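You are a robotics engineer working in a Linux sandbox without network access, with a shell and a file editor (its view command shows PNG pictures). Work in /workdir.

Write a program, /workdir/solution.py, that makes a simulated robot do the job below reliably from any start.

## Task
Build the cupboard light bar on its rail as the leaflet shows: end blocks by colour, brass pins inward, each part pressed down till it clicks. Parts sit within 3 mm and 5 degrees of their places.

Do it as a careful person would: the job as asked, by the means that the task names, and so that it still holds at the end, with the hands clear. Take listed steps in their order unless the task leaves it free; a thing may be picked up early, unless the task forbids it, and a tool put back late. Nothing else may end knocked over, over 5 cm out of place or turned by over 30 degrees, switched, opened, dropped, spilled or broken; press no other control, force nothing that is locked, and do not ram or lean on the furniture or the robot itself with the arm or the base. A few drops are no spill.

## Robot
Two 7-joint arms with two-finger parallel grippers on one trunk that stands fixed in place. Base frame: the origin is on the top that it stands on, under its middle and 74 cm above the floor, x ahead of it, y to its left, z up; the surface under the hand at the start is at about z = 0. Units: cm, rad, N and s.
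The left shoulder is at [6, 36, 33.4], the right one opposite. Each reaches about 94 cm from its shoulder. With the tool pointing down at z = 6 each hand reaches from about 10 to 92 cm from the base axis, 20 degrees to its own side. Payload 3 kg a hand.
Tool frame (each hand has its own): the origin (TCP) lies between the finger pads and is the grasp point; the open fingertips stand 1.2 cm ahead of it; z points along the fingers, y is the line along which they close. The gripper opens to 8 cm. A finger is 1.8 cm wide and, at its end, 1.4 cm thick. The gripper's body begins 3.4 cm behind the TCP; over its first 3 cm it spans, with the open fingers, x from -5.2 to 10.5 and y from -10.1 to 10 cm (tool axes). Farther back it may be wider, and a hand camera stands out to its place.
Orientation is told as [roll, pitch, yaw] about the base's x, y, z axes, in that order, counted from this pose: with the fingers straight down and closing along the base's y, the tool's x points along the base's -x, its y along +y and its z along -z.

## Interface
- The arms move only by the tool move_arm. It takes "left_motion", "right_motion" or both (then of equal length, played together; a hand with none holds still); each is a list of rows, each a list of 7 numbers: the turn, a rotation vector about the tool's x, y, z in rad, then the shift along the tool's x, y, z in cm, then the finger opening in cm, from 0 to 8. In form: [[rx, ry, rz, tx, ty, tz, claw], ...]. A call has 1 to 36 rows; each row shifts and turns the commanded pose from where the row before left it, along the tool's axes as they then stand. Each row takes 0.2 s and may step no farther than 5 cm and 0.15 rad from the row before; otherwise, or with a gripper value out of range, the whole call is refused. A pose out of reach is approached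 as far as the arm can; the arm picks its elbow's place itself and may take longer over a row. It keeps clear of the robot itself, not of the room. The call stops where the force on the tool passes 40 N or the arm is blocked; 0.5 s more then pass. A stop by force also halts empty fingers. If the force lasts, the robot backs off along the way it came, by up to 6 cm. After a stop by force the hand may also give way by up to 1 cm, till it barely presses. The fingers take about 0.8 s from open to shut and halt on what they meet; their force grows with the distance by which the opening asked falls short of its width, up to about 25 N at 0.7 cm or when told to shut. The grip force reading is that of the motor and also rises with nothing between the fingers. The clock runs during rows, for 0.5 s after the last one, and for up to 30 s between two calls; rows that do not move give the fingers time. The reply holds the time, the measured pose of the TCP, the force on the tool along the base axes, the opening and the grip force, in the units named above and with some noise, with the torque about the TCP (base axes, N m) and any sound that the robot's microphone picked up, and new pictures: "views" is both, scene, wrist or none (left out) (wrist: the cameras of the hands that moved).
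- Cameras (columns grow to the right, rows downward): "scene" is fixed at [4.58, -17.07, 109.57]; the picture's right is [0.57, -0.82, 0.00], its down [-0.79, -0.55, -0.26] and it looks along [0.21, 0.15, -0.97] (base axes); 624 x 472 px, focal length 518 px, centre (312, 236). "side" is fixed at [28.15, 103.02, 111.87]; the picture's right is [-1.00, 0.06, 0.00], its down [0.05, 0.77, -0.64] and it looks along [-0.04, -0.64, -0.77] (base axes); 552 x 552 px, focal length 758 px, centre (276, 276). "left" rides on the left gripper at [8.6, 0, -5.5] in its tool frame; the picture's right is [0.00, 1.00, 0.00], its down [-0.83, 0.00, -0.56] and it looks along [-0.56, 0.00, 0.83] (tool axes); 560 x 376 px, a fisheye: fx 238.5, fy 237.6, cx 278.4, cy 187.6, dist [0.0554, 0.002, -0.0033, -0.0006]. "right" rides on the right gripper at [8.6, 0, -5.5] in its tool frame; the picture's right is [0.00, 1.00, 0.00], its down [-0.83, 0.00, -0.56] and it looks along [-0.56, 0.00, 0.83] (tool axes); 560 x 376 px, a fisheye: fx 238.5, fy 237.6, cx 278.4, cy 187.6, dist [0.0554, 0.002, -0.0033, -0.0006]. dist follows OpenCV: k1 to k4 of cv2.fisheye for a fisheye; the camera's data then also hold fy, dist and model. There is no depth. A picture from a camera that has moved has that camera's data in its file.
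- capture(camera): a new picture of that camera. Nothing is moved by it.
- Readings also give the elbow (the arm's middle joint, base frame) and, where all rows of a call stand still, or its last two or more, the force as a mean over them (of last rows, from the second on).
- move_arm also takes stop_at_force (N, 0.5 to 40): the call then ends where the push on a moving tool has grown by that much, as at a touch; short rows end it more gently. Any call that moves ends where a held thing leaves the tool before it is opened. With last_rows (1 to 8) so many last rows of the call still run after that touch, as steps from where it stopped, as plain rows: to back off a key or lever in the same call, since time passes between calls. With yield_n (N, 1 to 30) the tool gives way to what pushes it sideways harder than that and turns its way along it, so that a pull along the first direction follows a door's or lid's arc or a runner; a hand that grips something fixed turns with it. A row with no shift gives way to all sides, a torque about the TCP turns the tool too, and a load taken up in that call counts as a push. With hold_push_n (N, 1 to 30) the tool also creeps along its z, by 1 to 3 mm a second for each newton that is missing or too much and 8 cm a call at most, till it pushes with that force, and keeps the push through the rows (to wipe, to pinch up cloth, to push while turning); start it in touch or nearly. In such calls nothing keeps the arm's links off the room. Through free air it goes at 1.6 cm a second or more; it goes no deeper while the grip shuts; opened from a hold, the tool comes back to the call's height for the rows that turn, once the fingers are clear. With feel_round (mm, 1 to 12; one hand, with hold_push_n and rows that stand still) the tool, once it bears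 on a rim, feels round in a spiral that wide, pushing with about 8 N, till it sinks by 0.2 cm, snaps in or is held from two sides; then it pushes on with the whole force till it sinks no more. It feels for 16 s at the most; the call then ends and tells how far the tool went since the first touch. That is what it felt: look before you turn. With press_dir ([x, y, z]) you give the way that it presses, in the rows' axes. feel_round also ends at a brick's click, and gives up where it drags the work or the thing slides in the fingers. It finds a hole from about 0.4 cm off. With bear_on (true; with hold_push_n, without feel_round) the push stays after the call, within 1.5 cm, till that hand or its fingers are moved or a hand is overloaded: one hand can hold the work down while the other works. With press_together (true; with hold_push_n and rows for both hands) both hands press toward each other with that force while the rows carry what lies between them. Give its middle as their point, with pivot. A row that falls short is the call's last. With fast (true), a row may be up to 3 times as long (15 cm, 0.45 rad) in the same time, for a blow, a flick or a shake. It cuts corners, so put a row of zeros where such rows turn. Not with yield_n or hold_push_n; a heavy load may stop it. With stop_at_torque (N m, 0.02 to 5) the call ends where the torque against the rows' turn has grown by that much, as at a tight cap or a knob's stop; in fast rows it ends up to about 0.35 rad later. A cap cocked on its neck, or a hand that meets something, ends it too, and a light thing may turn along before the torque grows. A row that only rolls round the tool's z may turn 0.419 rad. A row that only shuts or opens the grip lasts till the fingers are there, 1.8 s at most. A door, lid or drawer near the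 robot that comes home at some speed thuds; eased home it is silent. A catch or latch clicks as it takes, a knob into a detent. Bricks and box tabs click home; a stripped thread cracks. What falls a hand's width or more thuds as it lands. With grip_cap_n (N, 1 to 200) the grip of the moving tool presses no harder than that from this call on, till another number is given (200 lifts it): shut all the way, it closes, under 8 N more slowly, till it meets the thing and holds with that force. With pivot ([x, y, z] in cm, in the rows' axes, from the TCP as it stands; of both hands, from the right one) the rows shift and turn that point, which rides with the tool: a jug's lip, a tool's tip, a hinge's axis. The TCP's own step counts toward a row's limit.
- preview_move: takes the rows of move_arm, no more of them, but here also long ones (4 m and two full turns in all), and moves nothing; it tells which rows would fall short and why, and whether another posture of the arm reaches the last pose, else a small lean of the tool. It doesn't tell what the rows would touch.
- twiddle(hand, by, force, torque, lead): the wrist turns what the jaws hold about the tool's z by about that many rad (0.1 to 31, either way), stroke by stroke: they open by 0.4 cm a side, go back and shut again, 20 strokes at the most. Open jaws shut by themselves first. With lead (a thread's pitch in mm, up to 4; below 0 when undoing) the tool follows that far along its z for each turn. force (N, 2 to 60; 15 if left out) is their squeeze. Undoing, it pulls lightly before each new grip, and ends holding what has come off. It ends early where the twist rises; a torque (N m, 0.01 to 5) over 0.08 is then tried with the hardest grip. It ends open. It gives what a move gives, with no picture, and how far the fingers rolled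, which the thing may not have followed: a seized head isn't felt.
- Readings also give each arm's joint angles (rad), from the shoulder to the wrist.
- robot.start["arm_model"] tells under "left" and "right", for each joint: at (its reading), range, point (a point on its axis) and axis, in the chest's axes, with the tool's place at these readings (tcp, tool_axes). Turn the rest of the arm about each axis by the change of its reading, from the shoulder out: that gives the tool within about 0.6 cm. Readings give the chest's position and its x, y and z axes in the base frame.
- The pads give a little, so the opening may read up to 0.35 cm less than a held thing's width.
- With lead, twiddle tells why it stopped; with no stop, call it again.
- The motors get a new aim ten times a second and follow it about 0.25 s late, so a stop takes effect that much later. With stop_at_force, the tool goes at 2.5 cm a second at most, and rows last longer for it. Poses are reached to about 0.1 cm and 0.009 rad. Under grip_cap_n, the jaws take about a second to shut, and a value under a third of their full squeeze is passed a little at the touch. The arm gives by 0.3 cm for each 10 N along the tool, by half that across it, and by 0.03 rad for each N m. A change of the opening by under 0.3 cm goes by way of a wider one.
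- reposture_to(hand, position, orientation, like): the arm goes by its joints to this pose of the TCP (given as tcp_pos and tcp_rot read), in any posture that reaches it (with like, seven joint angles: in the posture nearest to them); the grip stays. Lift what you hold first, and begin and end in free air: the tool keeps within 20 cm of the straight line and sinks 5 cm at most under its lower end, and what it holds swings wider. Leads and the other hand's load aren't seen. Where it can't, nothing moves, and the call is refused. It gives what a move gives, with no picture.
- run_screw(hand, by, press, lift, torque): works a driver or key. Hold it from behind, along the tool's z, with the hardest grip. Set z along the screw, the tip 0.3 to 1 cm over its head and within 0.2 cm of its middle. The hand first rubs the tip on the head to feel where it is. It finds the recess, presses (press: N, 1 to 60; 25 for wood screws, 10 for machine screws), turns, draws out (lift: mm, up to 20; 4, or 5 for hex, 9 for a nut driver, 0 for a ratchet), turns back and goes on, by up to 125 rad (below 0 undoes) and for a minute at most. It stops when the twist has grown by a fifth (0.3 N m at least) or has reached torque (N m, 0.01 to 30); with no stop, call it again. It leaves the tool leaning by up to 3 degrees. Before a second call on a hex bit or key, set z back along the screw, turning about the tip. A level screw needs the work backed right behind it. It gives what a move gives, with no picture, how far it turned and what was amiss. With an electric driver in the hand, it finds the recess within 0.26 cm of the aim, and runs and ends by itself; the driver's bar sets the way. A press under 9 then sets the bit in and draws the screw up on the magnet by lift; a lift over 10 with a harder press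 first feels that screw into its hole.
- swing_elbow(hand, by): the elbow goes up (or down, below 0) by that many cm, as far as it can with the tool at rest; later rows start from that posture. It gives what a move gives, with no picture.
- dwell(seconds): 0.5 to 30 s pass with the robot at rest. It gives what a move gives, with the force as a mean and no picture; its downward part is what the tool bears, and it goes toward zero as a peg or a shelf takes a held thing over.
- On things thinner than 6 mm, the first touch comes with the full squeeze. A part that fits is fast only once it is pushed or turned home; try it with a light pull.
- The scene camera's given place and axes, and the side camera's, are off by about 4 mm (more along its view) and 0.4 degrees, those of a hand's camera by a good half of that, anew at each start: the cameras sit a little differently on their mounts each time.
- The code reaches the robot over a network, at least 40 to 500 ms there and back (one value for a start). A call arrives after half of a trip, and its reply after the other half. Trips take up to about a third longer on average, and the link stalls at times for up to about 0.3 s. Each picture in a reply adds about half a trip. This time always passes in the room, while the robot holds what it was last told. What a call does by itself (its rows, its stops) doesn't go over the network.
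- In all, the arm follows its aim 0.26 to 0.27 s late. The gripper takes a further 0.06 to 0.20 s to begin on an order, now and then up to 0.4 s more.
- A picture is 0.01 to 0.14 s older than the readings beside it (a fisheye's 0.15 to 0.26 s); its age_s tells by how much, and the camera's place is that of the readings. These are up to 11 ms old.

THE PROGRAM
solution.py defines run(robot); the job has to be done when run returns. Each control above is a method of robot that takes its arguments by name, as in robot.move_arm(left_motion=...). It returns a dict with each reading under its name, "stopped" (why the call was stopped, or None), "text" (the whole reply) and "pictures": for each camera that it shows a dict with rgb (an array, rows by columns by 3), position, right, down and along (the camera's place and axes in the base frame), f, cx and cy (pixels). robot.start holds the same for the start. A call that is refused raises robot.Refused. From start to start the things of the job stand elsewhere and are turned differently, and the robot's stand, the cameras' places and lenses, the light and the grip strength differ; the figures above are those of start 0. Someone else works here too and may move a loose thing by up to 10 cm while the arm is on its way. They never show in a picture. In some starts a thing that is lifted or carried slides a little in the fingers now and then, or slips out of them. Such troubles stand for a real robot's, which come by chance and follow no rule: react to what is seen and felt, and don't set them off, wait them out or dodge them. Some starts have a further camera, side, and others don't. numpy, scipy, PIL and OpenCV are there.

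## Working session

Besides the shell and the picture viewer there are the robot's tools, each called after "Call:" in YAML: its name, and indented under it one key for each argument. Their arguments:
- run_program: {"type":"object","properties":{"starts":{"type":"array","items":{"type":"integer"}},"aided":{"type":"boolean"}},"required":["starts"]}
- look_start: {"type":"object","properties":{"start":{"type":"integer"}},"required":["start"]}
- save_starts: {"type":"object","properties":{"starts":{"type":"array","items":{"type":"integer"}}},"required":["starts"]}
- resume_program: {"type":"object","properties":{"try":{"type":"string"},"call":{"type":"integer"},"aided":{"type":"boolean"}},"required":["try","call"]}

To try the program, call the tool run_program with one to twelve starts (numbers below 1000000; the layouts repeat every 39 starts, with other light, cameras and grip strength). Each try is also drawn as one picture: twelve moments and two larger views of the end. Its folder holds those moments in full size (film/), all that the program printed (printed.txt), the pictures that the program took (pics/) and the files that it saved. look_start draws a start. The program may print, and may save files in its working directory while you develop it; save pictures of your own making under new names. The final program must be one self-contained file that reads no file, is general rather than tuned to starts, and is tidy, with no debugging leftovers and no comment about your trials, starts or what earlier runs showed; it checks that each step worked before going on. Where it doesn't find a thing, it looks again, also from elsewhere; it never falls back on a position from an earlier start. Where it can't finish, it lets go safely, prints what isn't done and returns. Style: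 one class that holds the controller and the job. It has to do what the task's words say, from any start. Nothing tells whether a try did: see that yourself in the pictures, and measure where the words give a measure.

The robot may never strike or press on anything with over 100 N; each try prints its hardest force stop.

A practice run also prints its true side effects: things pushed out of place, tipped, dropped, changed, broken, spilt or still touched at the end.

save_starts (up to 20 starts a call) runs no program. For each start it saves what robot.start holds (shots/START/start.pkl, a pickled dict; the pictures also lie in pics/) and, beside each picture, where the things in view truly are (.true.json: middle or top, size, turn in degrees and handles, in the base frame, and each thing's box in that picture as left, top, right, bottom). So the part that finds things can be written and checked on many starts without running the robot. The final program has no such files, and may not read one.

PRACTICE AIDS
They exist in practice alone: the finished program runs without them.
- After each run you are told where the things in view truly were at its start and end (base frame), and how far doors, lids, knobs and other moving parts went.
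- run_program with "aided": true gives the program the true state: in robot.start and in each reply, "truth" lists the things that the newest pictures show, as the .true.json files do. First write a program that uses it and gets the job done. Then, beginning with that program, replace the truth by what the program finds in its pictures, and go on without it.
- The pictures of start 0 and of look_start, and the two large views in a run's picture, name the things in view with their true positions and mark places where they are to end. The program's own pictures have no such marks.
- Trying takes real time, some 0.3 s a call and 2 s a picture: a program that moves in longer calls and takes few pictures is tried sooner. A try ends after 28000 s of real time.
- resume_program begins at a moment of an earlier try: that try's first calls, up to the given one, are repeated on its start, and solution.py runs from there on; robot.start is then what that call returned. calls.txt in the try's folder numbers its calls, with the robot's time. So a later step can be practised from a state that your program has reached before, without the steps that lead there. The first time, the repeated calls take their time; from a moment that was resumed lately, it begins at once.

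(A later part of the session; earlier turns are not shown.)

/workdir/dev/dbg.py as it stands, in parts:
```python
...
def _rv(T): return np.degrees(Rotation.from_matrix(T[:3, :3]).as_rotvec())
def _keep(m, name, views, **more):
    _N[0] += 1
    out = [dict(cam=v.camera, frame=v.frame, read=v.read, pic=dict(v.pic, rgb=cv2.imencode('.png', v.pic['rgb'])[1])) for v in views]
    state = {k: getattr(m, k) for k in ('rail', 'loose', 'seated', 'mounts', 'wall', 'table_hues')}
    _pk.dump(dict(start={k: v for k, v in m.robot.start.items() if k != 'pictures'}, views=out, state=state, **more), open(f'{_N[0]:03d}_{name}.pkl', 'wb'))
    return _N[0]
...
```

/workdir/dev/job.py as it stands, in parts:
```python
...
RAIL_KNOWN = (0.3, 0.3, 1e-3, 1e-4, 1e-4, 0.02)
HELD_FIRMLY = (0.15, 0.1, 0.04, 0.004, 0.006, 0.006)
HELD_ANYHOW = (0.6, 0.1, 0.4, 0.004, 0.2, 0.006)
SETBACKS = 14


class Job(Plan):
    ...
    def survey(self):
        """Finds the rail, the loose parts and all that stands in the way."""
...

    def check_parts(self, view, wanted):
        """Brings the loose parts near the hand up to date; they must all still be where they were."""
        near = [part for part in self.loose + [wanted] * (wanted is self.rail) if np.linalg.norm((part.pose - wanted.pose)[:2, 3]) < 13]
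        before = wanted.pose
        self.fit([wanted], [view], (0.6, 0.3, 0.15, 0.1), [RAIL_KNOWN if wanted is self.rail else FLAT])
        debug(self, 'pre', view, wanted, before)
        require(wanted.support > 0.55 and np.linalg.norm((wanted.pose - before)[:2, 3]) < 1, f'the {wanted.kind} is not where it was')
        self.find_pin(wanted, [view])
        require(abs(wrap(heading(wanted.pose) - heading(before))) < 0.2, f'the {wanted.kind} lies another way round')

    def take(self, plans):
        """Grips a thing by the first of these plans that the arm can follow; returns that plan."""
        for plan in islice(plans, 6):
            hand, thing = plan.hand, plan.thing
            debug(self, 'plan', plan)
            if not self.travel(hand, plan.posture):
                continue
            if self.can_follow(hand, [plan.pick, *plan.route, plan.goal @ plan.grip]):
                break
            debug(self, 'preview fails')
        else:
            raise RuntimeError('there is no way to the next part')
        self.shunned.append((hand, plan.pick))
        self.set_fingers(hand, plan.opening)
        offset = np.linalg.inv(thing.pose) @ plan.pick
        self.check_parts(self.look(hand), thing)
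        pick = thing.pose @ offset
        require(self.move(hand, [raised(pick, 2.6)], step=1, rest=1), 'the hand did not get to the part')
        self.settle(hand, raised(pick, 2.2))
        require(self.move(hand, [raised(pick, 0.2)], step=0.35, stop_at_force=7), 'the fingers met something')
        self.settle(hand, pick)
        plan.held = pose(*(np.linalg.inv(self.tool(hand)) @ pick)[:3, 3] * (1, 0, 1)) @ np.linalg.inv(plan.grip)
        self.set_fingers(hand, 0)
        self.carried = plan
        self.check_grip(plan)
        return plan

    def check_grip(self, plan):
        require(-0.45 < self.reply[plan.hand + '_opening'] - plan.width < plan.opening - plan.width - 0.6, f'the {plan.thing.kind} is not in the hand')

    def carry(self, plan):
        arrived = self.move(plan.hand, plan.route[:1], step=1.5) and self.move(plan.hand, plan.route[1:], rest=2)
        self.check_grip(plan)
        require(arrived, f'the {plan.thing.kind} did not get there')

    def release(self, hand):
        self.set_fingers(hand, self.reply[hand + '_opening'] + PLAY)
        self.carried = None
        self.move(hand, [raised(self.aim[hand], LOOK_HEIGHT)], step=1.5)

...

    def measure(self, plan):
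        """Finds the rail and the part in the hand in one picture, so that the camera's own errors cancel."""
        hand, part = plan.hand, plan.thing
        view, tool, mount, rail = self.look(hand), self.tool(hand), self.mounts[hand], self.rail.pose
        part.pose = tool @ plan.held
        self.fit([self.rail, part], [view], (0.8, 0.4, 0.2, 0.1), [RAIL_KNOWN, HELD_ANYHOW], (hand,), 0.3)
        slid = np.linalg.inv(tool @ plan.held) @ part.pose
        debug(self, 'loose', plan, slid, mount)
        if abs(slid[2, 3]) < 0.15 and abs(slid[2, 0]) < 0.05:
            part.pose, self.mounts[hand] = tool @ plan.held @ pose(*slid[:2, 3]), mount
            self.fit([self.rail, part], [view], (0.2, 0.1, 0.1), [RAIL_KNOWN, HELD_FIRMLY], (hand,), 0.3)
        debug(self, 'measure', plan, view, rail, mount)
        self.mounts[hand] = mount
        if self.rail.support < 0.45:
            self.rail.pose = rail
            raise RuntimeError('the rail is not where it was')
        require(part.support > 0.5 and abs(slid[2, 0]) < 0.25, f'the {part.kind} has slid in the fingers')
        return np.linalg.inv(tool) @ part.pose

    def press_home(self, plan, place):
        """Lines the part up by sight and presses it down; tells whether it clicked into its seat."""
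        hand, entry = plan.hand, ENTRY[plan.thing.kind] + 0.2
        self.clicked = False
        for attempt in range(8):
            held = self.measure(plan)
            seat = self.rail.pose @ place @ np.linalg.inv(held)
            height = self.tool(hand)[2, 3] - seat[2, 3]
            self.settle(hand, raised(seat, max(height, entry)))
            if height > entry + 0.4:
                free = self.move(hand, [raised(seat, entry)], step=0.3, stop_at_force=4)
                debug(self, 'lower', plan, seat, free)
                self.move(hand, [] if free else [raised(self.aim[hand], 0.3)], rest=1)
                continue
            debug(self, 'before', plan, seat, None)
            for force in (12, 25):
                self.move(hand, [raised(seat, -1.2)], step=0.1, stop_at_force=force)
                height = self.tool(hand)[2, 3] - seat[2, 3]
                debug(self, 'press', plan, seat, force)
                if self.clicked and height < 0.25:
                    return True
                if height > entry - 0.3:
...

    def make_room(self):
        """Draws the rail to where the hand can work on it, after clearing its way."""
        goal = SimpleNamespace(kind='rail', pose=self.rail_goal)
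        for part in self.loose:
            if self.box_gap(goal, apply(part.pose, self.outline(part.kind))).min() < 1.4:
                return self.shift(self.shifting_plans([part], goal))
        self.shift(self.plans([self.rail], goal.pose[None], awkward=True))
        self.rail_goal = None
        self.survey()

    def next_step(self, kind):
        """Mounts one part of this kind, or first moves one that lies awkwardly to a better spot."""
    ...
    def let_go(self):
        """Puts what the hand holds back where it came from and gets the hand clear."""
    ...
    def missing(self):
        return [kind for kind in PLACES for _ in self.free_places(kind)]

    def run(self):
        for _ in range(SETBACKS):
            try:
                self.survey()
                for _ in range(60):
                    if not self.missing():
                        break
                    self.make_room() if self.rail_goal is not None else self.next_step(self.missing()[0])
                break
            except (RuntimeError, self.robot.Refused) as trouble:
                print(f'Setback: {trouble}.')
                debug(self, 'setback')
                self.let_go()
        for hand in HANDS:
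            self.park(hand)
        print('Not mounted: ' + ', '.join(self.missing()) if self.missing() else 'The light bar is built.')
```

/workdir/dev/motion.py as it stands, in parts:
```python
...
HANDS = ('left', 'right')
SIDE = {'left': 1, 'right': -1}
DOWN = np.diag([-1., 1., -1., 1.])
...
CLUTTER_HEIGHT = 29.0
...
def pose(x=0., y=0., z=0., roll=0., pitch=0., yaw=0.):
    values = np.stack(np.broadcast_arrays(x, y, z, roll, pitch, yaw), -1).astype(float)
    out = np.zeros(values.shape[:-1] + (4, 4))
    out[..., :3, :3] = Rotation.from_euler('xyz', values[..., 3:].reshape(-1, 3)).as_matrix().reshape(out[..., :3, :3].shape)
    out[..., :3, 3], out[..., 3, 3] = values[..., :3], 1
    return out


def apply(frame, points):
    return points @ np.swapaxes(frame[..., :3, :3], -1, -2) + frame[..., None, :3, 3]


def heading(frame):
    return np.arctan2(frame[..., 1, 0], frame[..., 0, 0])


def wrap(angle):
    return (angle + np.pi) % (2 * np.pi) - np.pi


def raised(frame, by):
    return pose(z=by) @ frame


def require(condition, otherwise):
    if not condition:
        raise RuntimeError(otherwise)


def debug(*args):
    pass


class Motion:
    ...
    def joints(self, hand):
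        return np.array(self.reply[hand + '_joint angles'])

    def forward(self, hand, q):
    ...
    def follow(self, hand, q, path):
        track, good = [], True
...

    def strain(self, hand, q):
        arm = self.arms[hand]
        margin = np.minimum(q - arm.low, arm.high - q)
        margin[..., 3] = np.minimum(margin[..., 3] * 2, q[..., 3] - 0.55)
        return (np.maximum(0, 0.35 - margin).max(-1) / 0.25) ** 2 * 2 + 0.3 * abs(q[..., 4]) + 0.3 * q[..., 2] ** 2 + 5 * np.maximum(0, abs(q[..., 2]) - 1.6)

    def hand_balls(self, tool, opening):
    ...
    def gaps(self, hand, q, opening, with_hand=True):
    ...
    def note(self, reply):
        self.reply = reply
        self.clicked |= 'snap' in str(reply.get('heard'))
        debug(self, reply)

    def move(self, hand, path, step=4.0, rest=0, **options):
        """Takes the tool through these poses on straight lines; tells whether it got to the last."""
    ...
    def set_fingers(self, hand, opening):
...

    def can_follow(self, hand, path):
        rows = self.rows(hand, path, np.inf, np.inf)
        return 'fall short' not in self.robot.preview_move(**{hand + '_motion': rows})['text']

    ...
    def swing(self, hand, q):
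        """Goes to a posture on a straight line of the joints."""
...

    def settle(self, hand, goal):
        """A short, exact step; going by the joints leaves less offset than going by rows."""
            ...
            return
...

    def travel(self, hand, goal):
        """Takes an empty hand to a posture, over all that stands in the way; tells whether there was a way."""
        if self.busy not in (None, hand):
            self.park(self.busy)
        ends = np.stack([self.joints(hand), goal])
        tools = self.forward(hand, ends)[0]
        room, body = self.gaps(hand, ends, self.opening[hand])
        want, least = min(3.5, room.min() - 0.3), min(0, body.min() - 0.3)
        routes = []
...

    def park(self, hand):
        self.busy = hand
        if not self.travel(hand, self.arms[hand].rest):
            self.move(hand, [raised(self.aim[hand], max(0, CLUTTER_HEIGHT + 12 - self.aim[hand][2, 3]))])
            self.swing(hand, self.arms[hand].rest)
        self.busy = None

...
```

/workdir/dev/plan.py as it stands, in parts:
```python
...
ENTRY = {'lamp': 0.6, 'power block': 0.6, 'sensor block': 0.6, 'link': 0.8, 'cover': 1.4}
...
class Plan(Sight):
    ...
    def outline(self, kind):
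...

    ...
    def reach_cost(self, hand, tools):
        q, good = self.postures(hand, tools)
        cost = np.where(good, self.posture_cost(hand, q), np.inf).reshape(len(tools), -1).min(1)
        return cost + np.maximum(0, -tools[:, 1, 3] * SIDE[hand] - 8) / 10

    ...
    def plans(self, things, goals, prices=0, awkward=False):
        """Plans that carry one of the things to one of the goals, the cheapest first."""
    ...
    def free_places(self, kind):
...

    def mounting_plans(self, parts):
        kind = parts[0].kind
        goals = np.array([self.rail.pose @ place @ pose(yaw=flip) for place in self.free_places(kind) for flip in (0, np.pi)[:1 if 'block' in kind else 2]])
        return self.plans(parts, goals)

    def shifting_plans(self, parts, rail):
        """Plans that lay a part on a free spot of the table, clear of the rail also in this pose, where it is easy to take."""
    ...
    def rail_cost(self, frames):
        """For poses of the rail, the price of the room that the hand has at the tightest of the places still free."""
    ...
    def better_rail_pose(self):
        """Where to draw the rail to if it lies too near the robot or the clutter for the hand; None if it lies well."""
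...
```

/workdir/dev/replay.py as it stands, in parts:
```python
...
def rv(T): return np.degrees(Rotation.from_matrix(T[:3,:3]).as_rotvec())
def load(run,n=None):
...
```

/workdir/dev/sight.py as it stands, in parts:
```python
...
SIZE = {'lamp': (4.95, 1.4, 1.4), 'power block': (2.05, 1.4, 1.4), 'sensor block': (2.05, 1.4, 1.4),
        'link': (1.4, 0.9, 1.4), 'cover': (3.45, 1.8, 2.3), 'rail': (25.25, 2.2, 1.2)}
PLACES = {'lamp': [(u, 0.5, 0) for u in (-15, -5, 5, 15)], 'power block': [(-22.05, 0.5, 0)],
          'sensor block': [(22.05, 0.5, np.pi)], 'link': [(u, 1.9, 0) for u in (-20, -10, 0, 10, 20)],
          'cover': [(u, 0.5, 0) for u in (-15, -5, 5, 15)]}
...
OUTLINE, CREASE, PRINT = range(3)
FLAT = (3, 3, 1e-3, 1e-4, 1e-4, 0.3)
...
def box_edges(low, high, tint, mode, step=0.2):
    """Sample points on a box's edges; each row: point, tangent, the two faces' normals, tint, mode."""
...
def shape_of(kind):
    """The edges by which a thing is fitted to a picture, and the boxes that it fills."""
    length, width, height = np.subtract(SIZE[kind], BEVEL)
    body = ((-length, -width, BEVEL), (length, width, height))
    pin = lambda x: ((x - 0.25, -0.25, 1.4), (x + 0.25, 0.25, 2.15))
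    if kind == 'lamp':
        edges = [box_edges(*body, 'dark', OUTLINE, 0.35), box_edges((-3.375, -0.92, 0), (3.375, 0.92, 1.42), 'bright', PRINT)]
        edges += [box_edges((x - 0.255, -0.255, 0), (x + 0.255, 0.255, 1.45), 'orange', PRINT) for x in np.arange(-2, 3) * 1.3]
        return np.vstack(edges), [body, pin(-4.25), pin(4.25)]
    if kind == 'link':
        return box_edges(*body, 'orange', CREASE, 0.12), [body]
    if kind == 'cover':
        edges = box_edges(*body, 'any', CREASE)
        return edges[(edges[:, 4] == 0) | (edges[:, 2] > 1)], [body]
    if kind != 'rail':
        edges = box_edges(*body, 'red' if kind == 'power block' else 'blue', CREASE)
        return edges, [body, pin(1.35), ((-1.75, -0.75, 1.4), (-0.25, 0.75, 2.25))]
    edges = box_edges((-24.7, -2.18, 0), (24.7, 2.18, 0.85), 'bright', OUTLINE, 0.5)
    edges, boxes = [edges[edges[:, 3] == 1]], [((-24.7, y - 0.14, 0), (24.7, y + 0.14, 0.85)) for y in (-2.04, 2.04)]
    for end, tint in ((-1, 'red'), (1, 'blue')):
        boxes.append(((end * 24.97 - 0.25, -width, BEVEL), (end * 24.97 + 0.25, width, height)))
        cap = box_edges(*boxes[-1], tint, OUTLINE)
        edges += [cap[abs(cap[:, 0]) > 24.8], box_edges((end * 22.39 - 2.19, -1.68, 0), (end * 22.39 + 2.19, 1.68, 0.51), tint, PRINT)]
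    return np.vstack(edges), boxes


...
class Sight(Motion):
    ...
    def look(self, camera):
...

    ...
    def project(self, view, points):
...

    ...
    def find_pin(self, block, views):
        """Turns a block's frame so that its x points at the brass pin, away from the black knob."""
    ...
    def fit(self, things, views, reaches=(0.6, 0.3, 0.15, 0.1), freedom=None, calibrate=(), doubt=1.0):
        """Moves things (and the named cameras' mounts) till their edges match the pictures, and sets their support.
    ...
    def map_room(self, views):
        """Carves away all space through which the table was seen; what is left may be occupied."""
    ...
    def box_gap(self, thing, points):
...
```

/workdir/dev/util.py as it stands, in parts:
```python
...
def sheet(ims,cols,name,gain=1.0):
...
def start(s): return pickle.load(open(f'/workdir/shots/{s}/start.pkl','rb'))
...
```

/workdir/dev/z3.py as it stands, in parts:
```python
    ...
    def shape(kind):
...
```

```bash
cd /workdir/dev; OMP_NUM_THREADS=1 python z3.py 'power block' 'sensor block' | head -16; sed -i "s/^for bev,mode in.*/for bev,mode in((.03,CREASE),(.0,CREASE),(.06,CREASE)) if 'cover' in sys.argv else ((.03,CREASE),(.03,OUTLINE)):/; s/^        l,w,h=np.subtract.*/        l,w,h=np.subtract(SIZE[kind],bev)\n        if kind=='cover': e=box_edges((-l,-w,bev),(l,w,h),'any',mode); return e[(e[:, 4] == 0) | (e[:, 2] > 1)]/" z3.py; OMP_NUM_THREADS=1 python z3.py cover
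```

```text
[('015', 'l'), ('016', 'l'), ('021', 'r'), ('022', 'r'), ('024', 'r'), ('025', 'r'), ('015', 'r'), ('016', 'r'), ('019', 'l'), ('020', 'l')]
0.03 1 
 [[ 0.11  0.06 -0.13 -0.1  -0.12 -0.1   0.07  0.08 -0.17 -0.09]
 [-0.04 -0.03 -0.01 -0.01  0.01  0.   -0.   -0.   -0.03 -0.04]
 [ 0.65  0.51  0.83  0.89  0.97  0.62  0.95  0.94  0.71  0.64]
 [ 0.8   0.62  0.92  0.97  0.92  0.87  0.94  0.96  0.94  0.89]]
0.03 0 
 [[ 0.09  0.05 -0.1  -0.15 -0.1   0.22  0.07  0.03 -0.09 -0.22]
 [-0.04 -0.03 -0.01 -0.01  0.01  0.01 -0.   -0.   -0.03 -0.06]
 [ 0.64  0.61  0.78  0.89  0.94  0.67  0.93  0.75  0.64  0.55]
 [ 0.8   0.63  0.92  0.97  0.92  0.86  0.93  0.96  0.94  0.88]]
0.0 0 
 [[ 0.05  0.03 -0.21 -0.14 -0.17  0.15 -0.03 -0.02 -0.17 -0.13]
 [-0.04 -0.02 -0.01  0.    0.01  0.03 -0.   -0.   -0.03 -0.03]
 [ 0.62  0.59  0.82  0.84  0.94  0.79  0.93  0.75  0.62  0.52]
 [ 0.76  0.7   0.91  0.96  0.91  0.87  0.93  0.95  0.93  0.89]]
[('072', 'r'), ('073', 'r'), ('075', 'r'), ('076', 'r'), ('078', 'r'), ('079', 'r'), ('082', 'l'), ('083', 'l'), ('088', 'r'), ('089', 'r')]
0.03 1 
 [[ 0.03 -0.01 -0.05 -0.01  0.1   0.15 -0.13 -0.11  0.02  0.03]
 [ 0.02  0.02  0.   -0.01  0.02 -0.   -0.04 -0.03  0.    0.  ]
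 [ 0.97  0.92  0.76  0.64  0.87  0.9   0.98  0.93  0.75  0.69]
 [ 0.72  0.7   0.92  0.92  0.93  0.75  0.86  0.76  0.9   0.88]]
0.0 1 
 [[-0.03 -0.06 -0.09 -0.03  0.01  0.07 -0.22 -0.2  -0.05  0.  ]
 [ 0.03  0.02  0.   -0.01  0.02  0.   -0.05 -0.04  0.    0.01]
 [ 0.89  0.92  0.68  0.67  0.87  0.9   0.74  0.88  0.76  0.69]
 [ 0.73  0.72  0.84  0.65  0.81  0.62  0.83  0.74  0.78  0.73]]
0.06 1 
 [[ 0.09  0.05  0.02  0.02  0.18  0.24 -0.35  0.03  0.1   0.06]
 [ 0.02  0.02  0.01 -0.01  0.02 -0.   -0.   -0.04  0.    0.  ]
 [ 0.96  0.93  0.65  0.62  0.85  0.88  0.78  0.8   0.74  0.63]
 [ 0.71  0.67  0.81  0.87  0.88  0.72  0.86  0.76  0.8   0.84]]
```

```bash
cd /workdir/dev; python - <<'E'
import re
s=open('motion.py').read()
s=s.replace("""        return (np.maximum(0, 0.35 - margin).max(-1) / 0.25) ** 2 * 2 + 0.3 * abs(q[..., 4]) + 0.3 * q[..., 2] ** 2 + 5 * np.maximum(0, abs(q[..., 2]) - 1.6)
""","""        twist = 0.3 * abs(q[..., 4]) + 0.8 * q[..., 2] ** 2 + 5 * np.maximum(0, abs(q[..., 2]) - 1.6)
        return 2 * (np.maximum(0, 0.35 - margin).max(-1) / 0.25) ** 2 + 4 * np.maximum(0, q[..., 3] - 2.7) + twist
""")
s=s.replace("""        self.clicked |= 'snap' in str(reply.get('heard'))
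""","""        sounds = str(reply.get('heard'))
        if 'snap' in sounds or 'pop' in sounds:
            self.clicked = sounds.rfind('snap') > sounds.rfind('pop')
""")
old=s[s.index("    def travel(self"):s.index("    def park(self")]
new='''    def rises(self, hand, q, room):
        """This posture and those straight above it to which the hand can rise with so much room, and their heights."""
        tool = self.forward(hand, q[None])[0][0]
        stops, lifts = [q], [0]
        for lift in np.subtract((12, 22, CLUTTER_HEIGHT + 7, CLUTTER_HEIGHT + 16), tool[2, 3]):
            if lift > 2:
                track, good = self.follow(hand, stops[-1][None], raised(tool, np.linspace(lifts[-1], lift, 6)))
                if not good[0] or self.gaps(hand, track, self.opening[hand])[0].min() < room:
                    break
                stops.append(track[0, -1])
                lifts.append(lift)
        return np.array(stops), np.array(lifts)

    def way(self, hand, start, goal):
        """A clear way between two postures: straight up by so much, by the joints through these stops, and straight down."""
        room, body = (gap.min() - 0.3 for gap in self.gaps(hand, np.stack([start, goal]), self.opening[hand]))

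        def price(sources, targets):
            line = np.linspace(sources[:, None], targets, 30, axis=2)
            free, apart = (gap.min(-1) for gap in self.gaps(hand, line, self.opening[hand]))
            free = np.minimum(free, self.forward(hand, line.reshape(-1, 7))[0][:, 2, 3].reshape(line.shape[:3]).min(-1) - 4)
            cost = 20 * np.maximum(0, 3 - free) + 20 * np.maximum(0, -apart) + abs(line[:, :, 0] - line[:, :, -1]).max(-1) / 4
            return np.where((free > min(room, 1)) & (apart > min(body, 0) - 1), cost, np.inf)

        (ups, up), (downs, down) = self.rises(hand, start, min(room, 0.3)), self.rises(hand, goal, min(room, 0.3))
        vias = self.arms[hand].rest + np.outer((0, -0.6, -1.2, 0.6), np.eye(7)[0]) * SIDE[hand] * self.arms[hand].axes[0, 2]
        vias[:, 6] = (start[6] + goal[6]) / 2
        cost = np.dstack([price(ups, downs), price(ups, vias)[:, None] + price(downs, vias) + 1.5]) + (up[:, None, None] + down[:, None]) / 30
        if np.isfinite(cost.min()):
            first, last, via = np.unravel_index(cost.argmin(), cost.shape)
            return up[first], [*vias[max(via - 1, 0):via], downs[last]], down[last]

    def travel(self, hand, goal):
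        """Takes an empty hand to a posture, over all that stands in the way; tells whether there was a way."""
        if self.busy not in (None, hand):
            self.park(self.busy)
        way = self.way(hand, self.joints(hand), goal)
        debug(self, 'way', hand, goal, way)
        if way:
            up, stops, down = way
            self.busy = hand
            require(not up or self.move(hand, [raised(self.aim[hand], up)]), 'the hand could not rise')
            for q in stops:
                self.swing(hand, q)
            require(not down or self.move(hand, [raised(self.aim[hand], -down)]), 'the hand could not come down')
        return bool(way)

'''
s=s.replace(old,new)
s=s.replace('''    def can_follow(self''','''    def feel_for_seat(self, hand):
        """Pushes straight down and feels round in a small spiral till what the hand holds sinks in."""
        self.move(hand, [], rest=3, hold_push_n=20, feel_round=4, press_dir=(-self.aim[hand][2, :3]).tolist())
        self.aim[hand] = self.tool(hand)

    def can_follow(self''')
open('motion.py','w').write(s)

s=open('sight.py').read()
s=s.replace("box_edges(*body, 'orange', CREASE, 0.12)","box_edges(*body, 'orange', OUTLINE, 0.12)")
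open('sight.py','w').write(s)

s=open('plan.py').read()
s=s.replace("np.maximum(0, -tools[:, 1, 3] * SIDE[hand] - 8) / 10","np.maximum(0, -tools[:, 1, 3] * SIDE[hand] - 8) / 20")
s=s.replace('''        goals = np.array([self.rail.pose @ place @ pose(yaw=flip) for place in self.free_places(kind) for flip in (0, np.pi)[:1 if 'block' in kind else 2]])
        return self.plans(parts, goals)
''','''        places = np.array([place @ pose(yaw=flip) for place in self.free_places(kind) for flip in (0, np.pi)[:1 if 'block' in kind else 2]])
        return self.plans(parts, self.rail.pose @ places, np.array([2.0 * (kind == 'lamp' and not self.leeway(place)) for place in places]))
''')
s=s.replace('''    def mounting_plans(self''','''    def leeway(self, place):
        """The way along the rail (1, -1 or 0) in which a part that comes down between the lamps has no neighbour."""
        apart = np.array([place[0, 3] - part.place[0, 3] for part in self.seated if part.kind == 'lamp'])
        return np.sign(apart[(abs(apart) > 6) & (abs(apart) < 11)]).sum()

    def mounting_plans(self''')
open('plan.py','w').write(s)

s=open('job.py').read()
s=s.replace("HELD_FIRMLY = (0.15, 0.1, 0.04, 0.004, 0.006, 0.006)","HELD_FIRMLY = (0.3, 0.1, 0.005, 0.002, 0.002, 0.006)")
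old=s[s.index("    def check_parts(self"):s.index("        self.shunned.append(")]
new='''    def check_place(self, thing, view):
        """Brings the pose of the thing under the hand up to date; it must still be where it was."""
        before = thing.pose
        self.fit([thing], [view], (0.6, 0.3, 0.15, 0.1), [RAIL_KNOWN if thing is self.rail else FLAT])
        debug(self, 'pre', view, thing, before)
        require(thing.support > 0.55 and np.linalg.norm((thing.pose - before)[:2, 3]) < 1, f'the {thing.kind} is not where it was')
        self.find_pin(thing, [view])
        require(abs(wrap(heading(thing.pose) - heading(before))) < 0.2, f'the {thing.kind} lies another way round')

    def approach(self, plans):
        """Takes a hand over a thing, by the first of these plans that the arm can follow; returns that plan."""
        tried = []
        for plan in islice(plans, 40):
            if len(tried) < 8 and not any(other.hand == plan.hand and abs(other.posture - plan.posture).max() < 0.25 for other in tried):
                debug(self, 'plan', plan)
                if self.travel(plan.hand, plan.posture) and self.can_follow(plan.hand, [plan.pick, *plan.route, plan.goal @ plan.grip]):
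                    return plan
                debug(self, 'plan fails')
                tried.append(plan)
        raise RuntimeError('there is no way to the next part')

    def take(self, plans):
        plan = self.approach(plans)
        hand, thing = plan.hand, plan.thing
'''
s=s.replace(old,new).replace("self.check_parts(self.look(hand), thing)","self.check_place(thing, self.look(hand))")
old=s[s.index("    def measure(self"):s.index("    def make_room(self")]
new='''    def measure(self, plan):
        """Finds the rail and the held part in one picture, so that the camera's own errors cancel.
        Returns the part's pose in the tool's frame; None if it can't be made out."""
        hand, part = plan.hand, plan.thing
        view, tool, mount, rail = self.look(hand), self.tool(hand), self.mounts[hand], self.rail.pose
        fits = []
        for freedom, reach, doubt in ((HELD_FIRMLY, 0.3, 0), (HELD_ANYHOW, 0.8, 0.2)):
            part.pose = tool @ plan.held
            self.fit([self.rail], [view], (0.8, 0.4), [RAIL_KNOWN])
            self.fit([self.rail, part], [view], (reach, reach / 2, 0.15, 0.1), [RAIL_KNOWN, freedom], (hand,), 0.3)
            fits.append((part.support - doubt, self.rail.support, self.rail.pose, np.linalg.inv(tool @ plan.held) @ part.pose))
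            self.mounts[hand], self.rail.pose = mount, rail
        support, rail_support, rail, slid = max(fits, key=lambda fit: fit[0])
        debug(self, 'measure', plan, view, fits)
        require(rail_support > 0.4, 'the rail is not where it was')
        self.rail.pose = rail
        if abs(slid[0, 3]) < 0.25:
            slid[0, 3] *= 0.6
        return plan.held @ slid if support > 0.4 and abs(slid[2, 0]) < 0.25 else None

    def press_home(self, plan, place):
        """Lines the part up by sight and presses it down; tells whether it clicked into its seat."""
        hand, entry = plan.hand, ENTRY[plan.thing.kind] + 0.2
        self.clicked = False
        for attempt in range(3):
            held = self.measure(plan)
            if held is None:
                break
            aside = pose(0.15 * self.leeway(place) * (attempt == 0 and plan.thing.kind not in ('link', 'cover')))
            seat = self.rail.pose @ aside @ place @ np.linalg.inv(held)
            self.settle(hand, raised(seat, max(self.tool(hand)[2, 3] - seat[2, 3], entry)))
            if attempt == 0:
                free = self.move(hand, [raised(seat, entry)], step=0.3, stop_at_force=4)
                debug(self, 'lower', plan, seat, free)
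                self.move(hand, [] if free else [raised(self.aim[hand], 0.2)], rest=1)
                continue
            debug(self, 'before', plan, seat, None)
            self.move(hand, [raised(seat, -1.2)], step=0.1, stop_at_force=12)
            debug(self, 'press', plan, seat, 12)
            if not self.clicked:
                self.feel_for_seat(hand)
                debug(self, 'press', plan, seat, 'feel')
            if self.clicked:
                return True
            self.check_grip(plan)
            self.move(hand, [raised(self.aim[hand], entry)], step=0.3, rest=2)
        return False

    def leave_seated(self, plan):
        """Lets go of a part that has clicked; if it pops out again, takes hold once more and presses harder."""
        hand, seat = plan.hand, self.aim[plan.hand]
        for _ in range(3):
            self.release(hand)
            if self.clicked:
                return
            self.move(hand, [seat], step=0.35, stop_at_force=7)
            self.set_fingers(hand, 0)
            self.carried = plan
            self.move(hand, [raised(seat, -1.2)], step=0.1, stop_at_force=25)
        raise RuntimeError(f'the {plan.thing.kind} does not stay in')

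    def mount(self, plans):
        plan = self.take(plans)
        part = plan.thing
        place = np.linalg.inv(self.rail.pose) @ plan.goal
        self.carry(plan)
        if not self.press_home(plan, place):
            print(f'The {part.kind} did not click in; it is put back and taken anew.')
            return self.let_go()
        self.leave_seated(plan)
        part.place = pose(*np.round(place[:3, 3], 2), yaw=np.pi * (place[0, 0] < 0))
        self.loose = [other for other in self.loose if other is not part]
        self.seated.append(part)
        self.shunned.pop()
        debug(self, 'seated', plan)

'''
s=s.replace(old,new)
old=s[s.index("    def run(self"):]
new='''    def run(self):
        setbacks, steps = [], 0
        while self.missing() and steps < MOST_STEPS and len(setbacks) < MOST_SETBACKS and setbacks[-1:] * 3 != (setbacks[-3:] or None):
            try:
                self.survey()
                while self.missing() and steps < MOST_STEPS:
                    steps += 1
                    self.make_room() if self.rail_goal is not None else self.next_step(self.missing()[0])
            except (RuntimeError, self.robot.Refused) as trouble:
                print(f'Setback: {trouble}.')
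                debug(self, 'setback', trouble)
                setbacks.append((str(trouble), len(self.seated)))
                self.let_go()
        for hand in HANDS:
            self.park(hand)
        print('Not mounted: ' + ', '.join(self.missing()) if self.missing() else 'The light bar is built.')
'''
s=s.replace(old,new).replace("SETBACKS = 14\n","MOST_STEPS = 45\nMOST_SETBACKS = 12\n")
open('job.py','w').write(s)

s=open('dbg.py').read()
a=s.index("def debug(")
s=s[:a]+'''def _log(*a):
    with open('log.txt', 'a') as f: print(*a, file=f)
def debug(m, what, *a):
    t = m.reply['time']
    if isinstance(what, dict):
        if what.get('stopped') and 'as much as was asked' not in what['stopped'] or 'out of reach' in what['text'] or what.get('heard') not in (None, 'snap'):
            _log(f'  {t:.0f} REPLY', [l[:160] for l in what['text'].split('\\n') if not l.startswith(('left_', 'right_', 'chest', 'time', 'head', 'truth', 'left joints', 'right joints'))])
        elif what.get('heard'): _log(f'  {t:.0f} heard', what['heard'])
    elif what == 'survey':
        _log(f'{t:.0f} survey #{_keep(m, "survey", a[0])} views {len(a[0])} found {len(a[1])} kept {len(m.loose)} seated {len(m.seated)} wall {m.wall} rail', m.rail.pose[:2, 3], '%.1f' % np.degrees(heading(m.rail.pose)), 'sup %.2f' % m.rail.support, 'goal', m.rail_goal is not None, 'cpu %.0f' % _time.process_time())
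    elif what == 'plan':
        p = a[0]; g = np.linalg.inv(p.thing.pose) @ p.pick @ DOWN
        _log(f'{t:.0f} plan', p.thing.kind, p.thing.pose[:2, 3].round(1), '->', p.goal[:3, 3].round(1), p.hand, 'cost %.1f' % p.cost, 'grip', g[:3, 3].round(1), Rotation.from_matrix(g[:3, :3]).as_euler('xyz').round(2), 'q', p.posture.round(1))
    elif what == 'way':
        if not a[2]: _log(f'  {t:.0f} NO WAY', a[0], m.joints(a[0]).tolist(), a[1].round(3).tolist())
    elif what == 'pre':
        v, w, before = a; D = np.linalg.inv(before) @ w.pose
        _log(f'  pre #{_keep(m, "pre", [v], thing=w, before=before)} sup %.2f' % w.support, D[:2, 3], '%.1f' % _rv(D)[2])
    elif what == 'measure':
        p, v, fits = a; D = np.linalg.inv(m.rail.pose) @ fits[0][2]
        _log(f'  meas #{_keep(m, "meas", [v], thing=p.thing, held=p.held, mount=m.mounts[p.hand], rail0=m.rail.pose, fits=fits)} rail %.2f' % fits[0][1], D[:2, 3], '%.2f' % _rv(D)[2], '| firm %.2f' % fits[0][0], fits[0][3][:2, 3], '| loose %.2f' % (fits[1][0] + .2), fits[1][3][[0, 2], 3], '%.1f' % _rv(fits[1][3])[1], 'LOOSE' * int(fits[1][0] > fits[0][0]), 'op', m.reply[p.hand + '_opening'])
    elif what in ('lower', 'before', 'press'):
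        p, seat, x = a; T = m.tool(p.hand); e = (T - seat)[:3, 3] @ m.rail.pose[:3, :3]
        if what != 'lower' or not x: _log(f'  {what}', x, e, 'CLICK' * m.clicked, m.reply[p.hand + '_force'])
    elif what == 'seated':
        _log(f'  {t:.0f} SEATED', a[0].thing.kind, len(m.seated))
    elif what == 'setback':
        _log(f'  {t:.0f} SETBACK', a[0], m.busy, m.busy and (m.tool(m.busy)[:3, 3], m.reply[m.busy + '_opening']))
    else:
        _log(f'  {t:.0f}', str(what)[:300])
'''
open('dbg.py','w').write(s)
E
cat > tplan.py <<'E'
"""Plans whole jobs on saved surveys, without the robot."""
import os,pickle,sys,time,glob
from replay import *
def prepared(n):
    fs=sorted(glob.glob(f'/workdir/runs/*_start{n}/001_survey.pkl'))
    f=f'/tmp/prep{n}.pkl'
    if fs:
        d=pickle.load(open(fs[-1],'rb')); m=Job(SimpleNamespace(start=d['start']))
        if not os.path.exists(f) or os.path.getmtime(f)<os.path.getmtime(fs[-1]):
            m,V,d=load(fs[-1]); m.map_room(V)
            pickle.dump({k:getattr(m,k) for k in('rail','loose','wall','field','corner')},open(f,'wb'))
    else:
        d=util.survey(n); m=Job(SimpleNamespace(start=d['start']))
    vars(m).update(pickle.load(open(f,'rb'))); m.reply=d['views'][0]['read']; m.aim={h:m.tool(h) for h in HANDS}; return m
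def show(tag,p,t0):
    g=np.linalg.inv(p.thing.pose)@p.pick@DOWN
    print('  ',tag,p.thing.kind,p.thing.pose[:2,3].round(0),'->',p.goal[:2,3].round(0),p.hand,'cost %.1f'%p.cost,'grip',g[:3,3].round(1),Rotation.from_matrix(g[:3,:3]).as_euler('xyz').round(2),'q',p.posture.round(1),'%.1fs'%(time.time()-t0))
def go(m,p,Q):
    h=p.hand; m.opening[h]=p.width+.9
    if m.busy not in(None,h) and not m.way(m.busy,Q[m.busy],m.arms[m.busy].rest): print('   NO WAY to park',m.busy,Q[m.busy])
    for o in HANDS:
        if o!=h: Q[o]=m.arms[o].rest
    w=m.way(h,Q[h],p.posture)
    if not w: print('   NO WAY',h,Q[h],p.posture)
    drop=p.goal@p.grip
    Q[h]=m.follow(h,p.posture[None],np.array([p.pick,*p.route,drop,raised(drop,3),raised(drop,5.5)]))[0][0,-1]; m.busy=h
if __name__=='__main__':
  for n in map(int,sys.argv[1:]):
    m=prepared(n); print(n,len(m.loose),'rail cost',m.rail_cost(m.rail.pose[None])); Q={h:m.arms[h].rest for h in HANDS}; T0=time.time()
    B=m.better_rail_pose()
    if B is not None:
        print('  better',B[:2,3]-m.rail.pose[:2,3],heading(B)-heading(m.rail.pose),m.rail_cost(B[None])); ghost=SimpleNamespace(kind='rail',pose=B)
        for part in m.loose:
            if m.box_gap(ghost,apply(part.pose,m.outline(part.kind))).min()<1.5:
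                t0=time.time(); p=next(m.shifting_plans([part],ghost),None)
                if p: show('clear',p,t0); go(m,p,Q); part.pose=p.goal
                else: print('  CANNOT clear',part.kind,part.pose[:2,3])
        t0=time.time(); p=next(m.plans([m.rail],B[None],0,True),None)
        if p: show('drag',p,t0); go(m,p,Q)
        else: print('  CANNOT drag')
        m.rail.pose=B
    for kind in PLACES:
        for _ in range(12):
            parts=[p for p in m.loose if p.kind==kind]
            if not parts: break
            t0=time.time(); p=next(m.mounting_plans(parts),None)
            if p and p.cost>12 and not getattr(p.thing,'shifted',0):
                p2=next(m.shifting_plans([p.thing],m.rail),None)
                if p2 and p2.cost<p.cost: show('prefer shift to %.0f'%p.cost,p2,t0); go(m,p2,Q); p2.thing.pose=p2.goal; p2.thing.shifted=1; continue
            if p:
                if p.cost>10: show('mount',p,t0)
                go(m,p,Q); m.loose=[x for x in m.loose if x is not p.thing]; p.thing.place=np.linalg.inv(m.rail.pose)@p.goal; m.seated.append(p.thing); continue
            p=next(m.shifting_plans(parts,m.rail),None)
            if p: show('shift',p,t0); go(m,p,Q); p.thing.pose=p.goal
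            else: print('  CANNOT',kind,[x.pose[:2,3].round(1) for x in parts]); break
    print('  %.0f s'%(time.time()-T0))
E
export OMP_NUM_THREADS=1; (python tplan.py 21 0 22 > /tmp/o1 2>&1 &  python tplan.py 6 35 26 > /tmp/o2 2>&1; wait); cat /tmp/o1 /tmp/o2
```

```text
21 15 rail cost [0.]
   mount lamp [ 35. -17.] -> [29. 21.] right cost 10.2 grip [ 0. -0.  2.] [-0.    0.25 -0.  ] q [ 0.8  0.1 -0.1  2.8 -0.5  0.5 -0.6] 0.9s
   shift sensor block [ 38. -26.] -> [ 36. -14.] right cost 8.9 grip [0.  0.  2.1] [ 0.    0.5  -1.57] q [ 0.6  0.1 -0.1  2.7 -0.5  0.7 -0.4] 1.7s
   shift link [52. 36.] -> [36. 24.] left cost 6.0 grip [0. 0. 2.] [ 0.    0.25 -1.57] q [ 0.2  0.3 -0.1  2.4 -0.3  0.6 -0.8] 1.5s
   shift cover [47. 23.] -> [38. -6.] left cost 4.8 grip [ 0.  -0.   2.2] [ 0.    0.   -1.57] q [0.3 0.2 0.  2.6 0.  0.3 0. ] 1.9s
  29 s
0 15 rail cost [0.]
   mount lamp [ 18. -21.] -> [30. 24.] left cost 10.0 grip [ 0.  -0.   2.1] [0.   0.5  3.14] q [1.1 0.6 0.2 1.9 0.4 0.9 0.8] 0.9s
   shift link [46.  1.] -> [36.  7.] left cost 3.6 grip [ 0.  -0.   1.8] [ 0.    0.   -1.57] q [ 0.5  0.4  0.2  2.3 -0.2  0.5  0.6] 2.9s
   shift link [41. 41.] -> [38. 31.] left cost 12.5 grip [0. 0. 2.] [ 0.   -0.2   1.57] q [ 1.5  0.7 -1.2  2.8  1.2  0.5  0.8] 2.1s
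   shift link [22. 34.] -> [38. 21.] right cost 21.0 grip [ 0.  -0.5  2.1] [-0.    0.7  -1.22] q [1.3 0.8 0.1 1.7 1.3 0.4 1.2] 1.5s
   shift link [34. 44.] -> [22. -7.] left cost 36.5 grip [-2.2 -0.5  2. ] [ 0.   -0.2   1.57] q [ 0.7 -0.  -0.9  2.9 -0.2  0.4 -3.2] 0.8s
   shift cover [47. 10.] -> [38. 21.] right cost 3.9 grip [0.  0.  2.2] [ 0.    0.   -1.57] q [ 0.8  0.6 -0.   2.   0.   0.6  1.1] 1.5s
  30 s
22 15 rail cost [0.]
   shift lamp [55. 37.] -> [38. 13.] left cost 14.9 grip [ 1.5 -0.   2. ] [ 0.   -0.2  -2.79] q [ 0.3  0.4 -0.3  2.3  0.5  0.7 -2.6] 3.0s
   shift lamp [ 34. -12.] -> [20. -7.] left cost 17.4 grip [-3.   0.   1.9] [-0.15  0.    3.14] q [ 1.   0.5  0.1  2.   0.2  0.7 -0.6] 1.4s
   prefer shift to 15 link [20. 25.] -> [36. 23.] right cost 6.3 grip [0.  0.  1.8] [0.   0.   1.57] q [ 1.3  0.6  0.   1.9 -0.   0.6 -1.6] 2.8s
   shift link [23. 12.] -> [22.  5.] right cost 3.5 grip [ 0.  -0.   1.8] [0.   0.   1.57] q [ 1.4  0.4 -0.2  2.4  0.1  0.4 -2. ] 2.8s
   shift link [25. 36.] -> [36. 23.] right cost 15.8 grip [-0.8  0.   2. ] [ 0.   -0.2  -0.35] q [ 1.2  0.9  0.1  1.5  0.2  0.7 -1.1] 1.8s
   shift cover [46. 11.] -> [38. -7.] right cost 3.9 grip [0.  0.  2.2] [ 0.    0.   -1.57] q [ 0.9  0.6 -0.   2.   0.   0.6  1.1] 2.1s
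  38 s
6 15 rail cost [0.51]
   shift lamp [ 8. 79.] -> [36. 48.] left cost 6.9 grip [0.  0.  1.8] [-0.  0.  0.] q [-0.3  0.5 -1.   2.6  1.   0.5 -2.1] 3.7s
   shift link [43. 42.] -> [38. 36.] left cost 5.5 grip [0.  0.  1.8] [ 0.    0.   -1.57] q [-0.9  0.2  0.6  2.8 -0.4  0.3  0.3] 1.5s
   mount cover [45. 64.] -> [28. 49.] left cost 10.0 grip [1.  0.  2.5] [0.  0.5 0. ] q [-0.9  0.3  0.1  2.4  0.8  0.7  0.7] 0.7s
  28 s
35 15 rail cost [0.]
   shift lamp [45. 25.] -> [38. 25.] left cost 8.6 grip [0.  2.1 1.8] [0.   0.   3.14] q [ 0.4  0.2 -0.   2.8  0.   0.2 -1.2] 2.6s
   shift lamp [22. 44.] -> [38. 47.] left cost 16.1 grip [ 3.  -0.   2.1] [0.  0.7 0. ] q [ 0.8  0.9 -1.5  2.9  1.3  1.6 -0.3] 1.5s
   shift link [31. 14.] -> [38. 29.] left cost 10.0 grip [-0.  0.  2.] [-0.   -0.2   1.57] q [ 0.7  0.1  0.1  2.9  0.9  0.2 -2.2] 2.3s
   shift link [14. 50.] -> [38. 45.] left cost 13.6 grip [0.  0.  2.1] [0.  0.7 0. ] q [ 0.7  1.1 -1.4  2.9  1.1  1.5 -0.8] 1.4s
   mount cover [45. 42.] -> [30. 42.] left cost 10.4 grip [ 0.  -0.   2.4] [0.   0.25 3.14] q [-1.4  0.4  1.2  2.7 -1.4  0.6 -1. ] 1.1s
   prefer shift to 19 cover [15. 75.] -> [38. 37.] left cost 11.5 grip [0.  0.  2.4] [ 0.   -0.2   1.57] q [ 0.1  0.6 -1.1  2.7  1.4  0.4 -0.5] 4.2s
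  31 s
26 15 rail cost [3.94]
  better [0.4 0. ] -0.19999999999999996 [0.]
   clear lamp [32. 16.] -> [16. 11.] right cost 5.3 grip [-0.  -0.   1.8] [ 0.  0. -0.] q [ 1.1  0.5  0.   2.1 -0.   0.5 -0.8] 1.5s
   clear lamp [36. 29.] -> [32. 11.] right cost 5.3 grip [ 3.  -0.   1.8] [-0.  0. -0.] q [ 1.1  0.9  0.1  1.4 -0.1  0.9 -0.8] 1.5s
   clear sensor block [ 15. -16.] -> [14. -9.] left cost 5.7 grip [-0.   0.   1.8] [ 0.    0.   -1.57] q [ 1.2  0.4  0.2  2.3 -0.2  0.4  0.5] 1.7s
   drag rail [24. 11.] -> [25. 11.] right cost 1.1 grip [-0.  -0.   1.4] [0.   0.   3.14] q [ 1.2  0.4  0.   2.4 -0.   0.4 -0.4] 0.6s
   shift power block [29. 47.] -> [36. 39.] left cost 29.5 grip [ 1.2 -0.   2. ] [ 0.   -0.38  0.35] q [-2.2  1.1  1.5  2.8 -1.3  1.4 -2.6] 3.5s
   prefer shift to 22 link [49. 37.] -> [34. 11.] left cost 17.4 grip [0.8 0.  2. ] [ 0.   -0.38  3.14] q [ 0.   0.3  0.1  2.5  2.1  0.  -2.2] 3.8s
   shift link [37. 45.] -> [32. 13.] left cost 10.3 grip [0.  0.  1.8] [ 0.    0.   -1.57] q [ 1.3  0.4 -1.3  2.8  1.1  0.4 -0.2] 2.2s
   shift cover [39. 18.] -> [32.  9.] right cost 3.8 grip [ 0.  -0.   2.2] [ 0.    0.   -1.57] q [ 1.   0.6  0.   1.9 -0.   0.6  1. ] 2.1s
   shift cover [11.  3.] -> [34. 17.] right cost 8.5 grip [0.  0.  2.4] [ 0.   -0.2   1.57] q [ 0.9  0.2  0.5  2.7  0.3  0.4 -2.1] 1.3s
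  41 s
```

```bash
cd /workdir/dev; python build.py; cat > z4.py <<'E'
from replay import *
import job
def dbg(m,what,p,v,fits): print(p.thing.kind,'rail %.2f'%fits[0][1],'firm %.2f'%fits[0][0],fits[0][3][:2,3],'loose %.2f'%(fits[1][0]+.2),fits[1][3][[0,2],3],'%.1f'%rv(fits[1][3])[1],'LOOSE'*int(fits[1][0]>fits[0][0]))
job.debug=dbg
for n in map(int,sys.argv[2:]):
    m,V,d=load(sys.argv[1],n); h=V[0].camera; m.mounts[h]=d['mount']; m.rail.pose=d['rail0']; m.look=lambda c:V[0]
    print(n,end=' '); t0=time.time(); r=m.measure(SimpleNamespace(hand=h,thing=d['thing'],held=d['held']))
E
OMP_NUM_THREADS=1 python z4.py 011_start21 3 4 15 16 17 18 21 24 25 26 34 59 67 68 69 75 76 82 83 84 85 88
```

```text
1213 lines
3 lamp rail 0.88 firm 0.95 [ 0.02 -0.  ] loose 0.95 [0.03 0.07] -0.3 
4 lamp rail 0.99 firm 0.94 [0.03 0.01] loose 0.95 [0.04 0.04] -0.2 
15 power block rail 0.79 firm 0.57 [-0.09  0.05] loose 0.74 [-0.08  0.02] -1.3 
16 power block rail 0.63 firm 0.48 [-0.03  0.03] loose 0.53 [-0.24  0.39] -9.6 
17 power block rail 0.77 firm 0.61 [-0.07  0.04] loose 0.50 [-0.14 -0.03] -1.5 
18 power block rail 0.85 firm 0.48 [-0.06  0.06] loose 0.47 [-0.15  0.27] -9.6 
21 power block rail 0.92 firm 0.80 [-0.13 -0.01] loose 0.78 [-0.02  0.03] -1.6 
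24 sensor block rail 0.92 firm 0.95 [-0.12  0.01] loose 0.95 [-0.02  0.07] -0.2 
25 sensor block rail 0.87 firm 0.58 [-0.09 -0.  ] loose 0.68 [-0.04 -0.07] 4.0 
26 sensor block rail 0.89 firm 0.85 [-0.    0.01] loose 1.00 [0.   0.04] 1.0 
34 link rail 0.97 firm 0.97 [0.08 0.02] loose 1.00 [-0.21  0.23] 3.2 
59 link rail 0.79 firm 0.75 [ 0.02 -0.06] loose 0.71 [0.15 0.37] -1.9 
67 link rail 0.58 firm 0.90 [-0.02  0.05] loose 0.90 [-0.18  0.2 ] 2.3 
68 link rail 0.48 firm 0.87 [-0.07  0.05] loose 0.76 [-0.19  0.14] 1.9 
69 link rail 0.57 firm 0.61 [-0.06  0.07] loose 0.72 [-0.3   0.27] 4.2 
75 cover rail 0.91 firm 0.72 [ 0.04 -0.  ] loose 0.73 [ 0.13 -0.17] -1.8 
76 cover rail 0.91 firm 0.64 [0.01 0.01] loose 0.68 [-0.03 -0.05] -1.4 
82 cover rail 0.83 firm 0.74 [-0.1  -0.05] loose 0.95 [-0.75 -0.33] 1.8 LOOSE
83 cover rail 0.78 firm 0.87 [-0.07 -0.03] loose 0.94 [-0.71 -0.35] 2.4 
84 cover rail 0.83 firm 0.69 [-0.08 -0.05] loose 0.86 [-0.55 -0.27] -2.7 
85 cover rail 0.83 firm 0.45 [-0.15 -0.04] loose 0.51 [-0.01  0.09] 0.7 
88 cover rail 0.88 firm 0.68 [-0.02  0.  ] loose 0.78 [-0.01 -0.11] 0.5 
```

```bash
cd /workdir/dev; cat > z1.py <<'E'
from replay import *
def wire(m,v,frame,lo,hi,im,S,o,col):
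    C=np.array(list(product(*zip(lo,hi))))
    for i in range(8):
        for j in range(i):
            if (C[i]!=C[j]).sum()==1:
                P=m.project(v,apply(frame,np.linspace(C[i],C[j],14)))
                for p in P: cv2.circle(im,tuple(np.rint((p+.5-o)*S-.5).astype(int)),1,col,-1)
ims=[]
for a in sys.argv[2:]:
    m,V,d=load(sys.argv[1],int(a)); v=V[0]; t=d['thing']; m.mounts[v.camera]=d['mount']
    P=m.tool(v.camera)@d['held']; S=4
    c=m.project(v,apply(P,np.array([[0,0,1.3]])))[0].astype(int); o=c-(75,85)
    im=cv2.resize(np.clip(v.rgb[o[1]:o[1]+150,o[0]:o[0]+150]*1.4,0,255).astype(np.uint8),None,fx=S,fy=S,interpolation=cv2.INTER_CUBIC)
    l,w,h=SIZE[t.kind]
    im2=im.copy(); wire(m,v,P,(-l,-w,0),(l,w,h),im2,S,o,(0,255,0)); wire(m,v,P,(-l,-w+.3,0),(l,w-.3,h-.3),im2,S,o,(255,0,0)); ims+=[im,im2]
util.sheet(ims[::2]+ims[1::2],len(ims)//2,'a.png')
E
OMP_NUM_THREADS=1 python z1.py 011_start21 73 82 89
```

```text
(no output)
```

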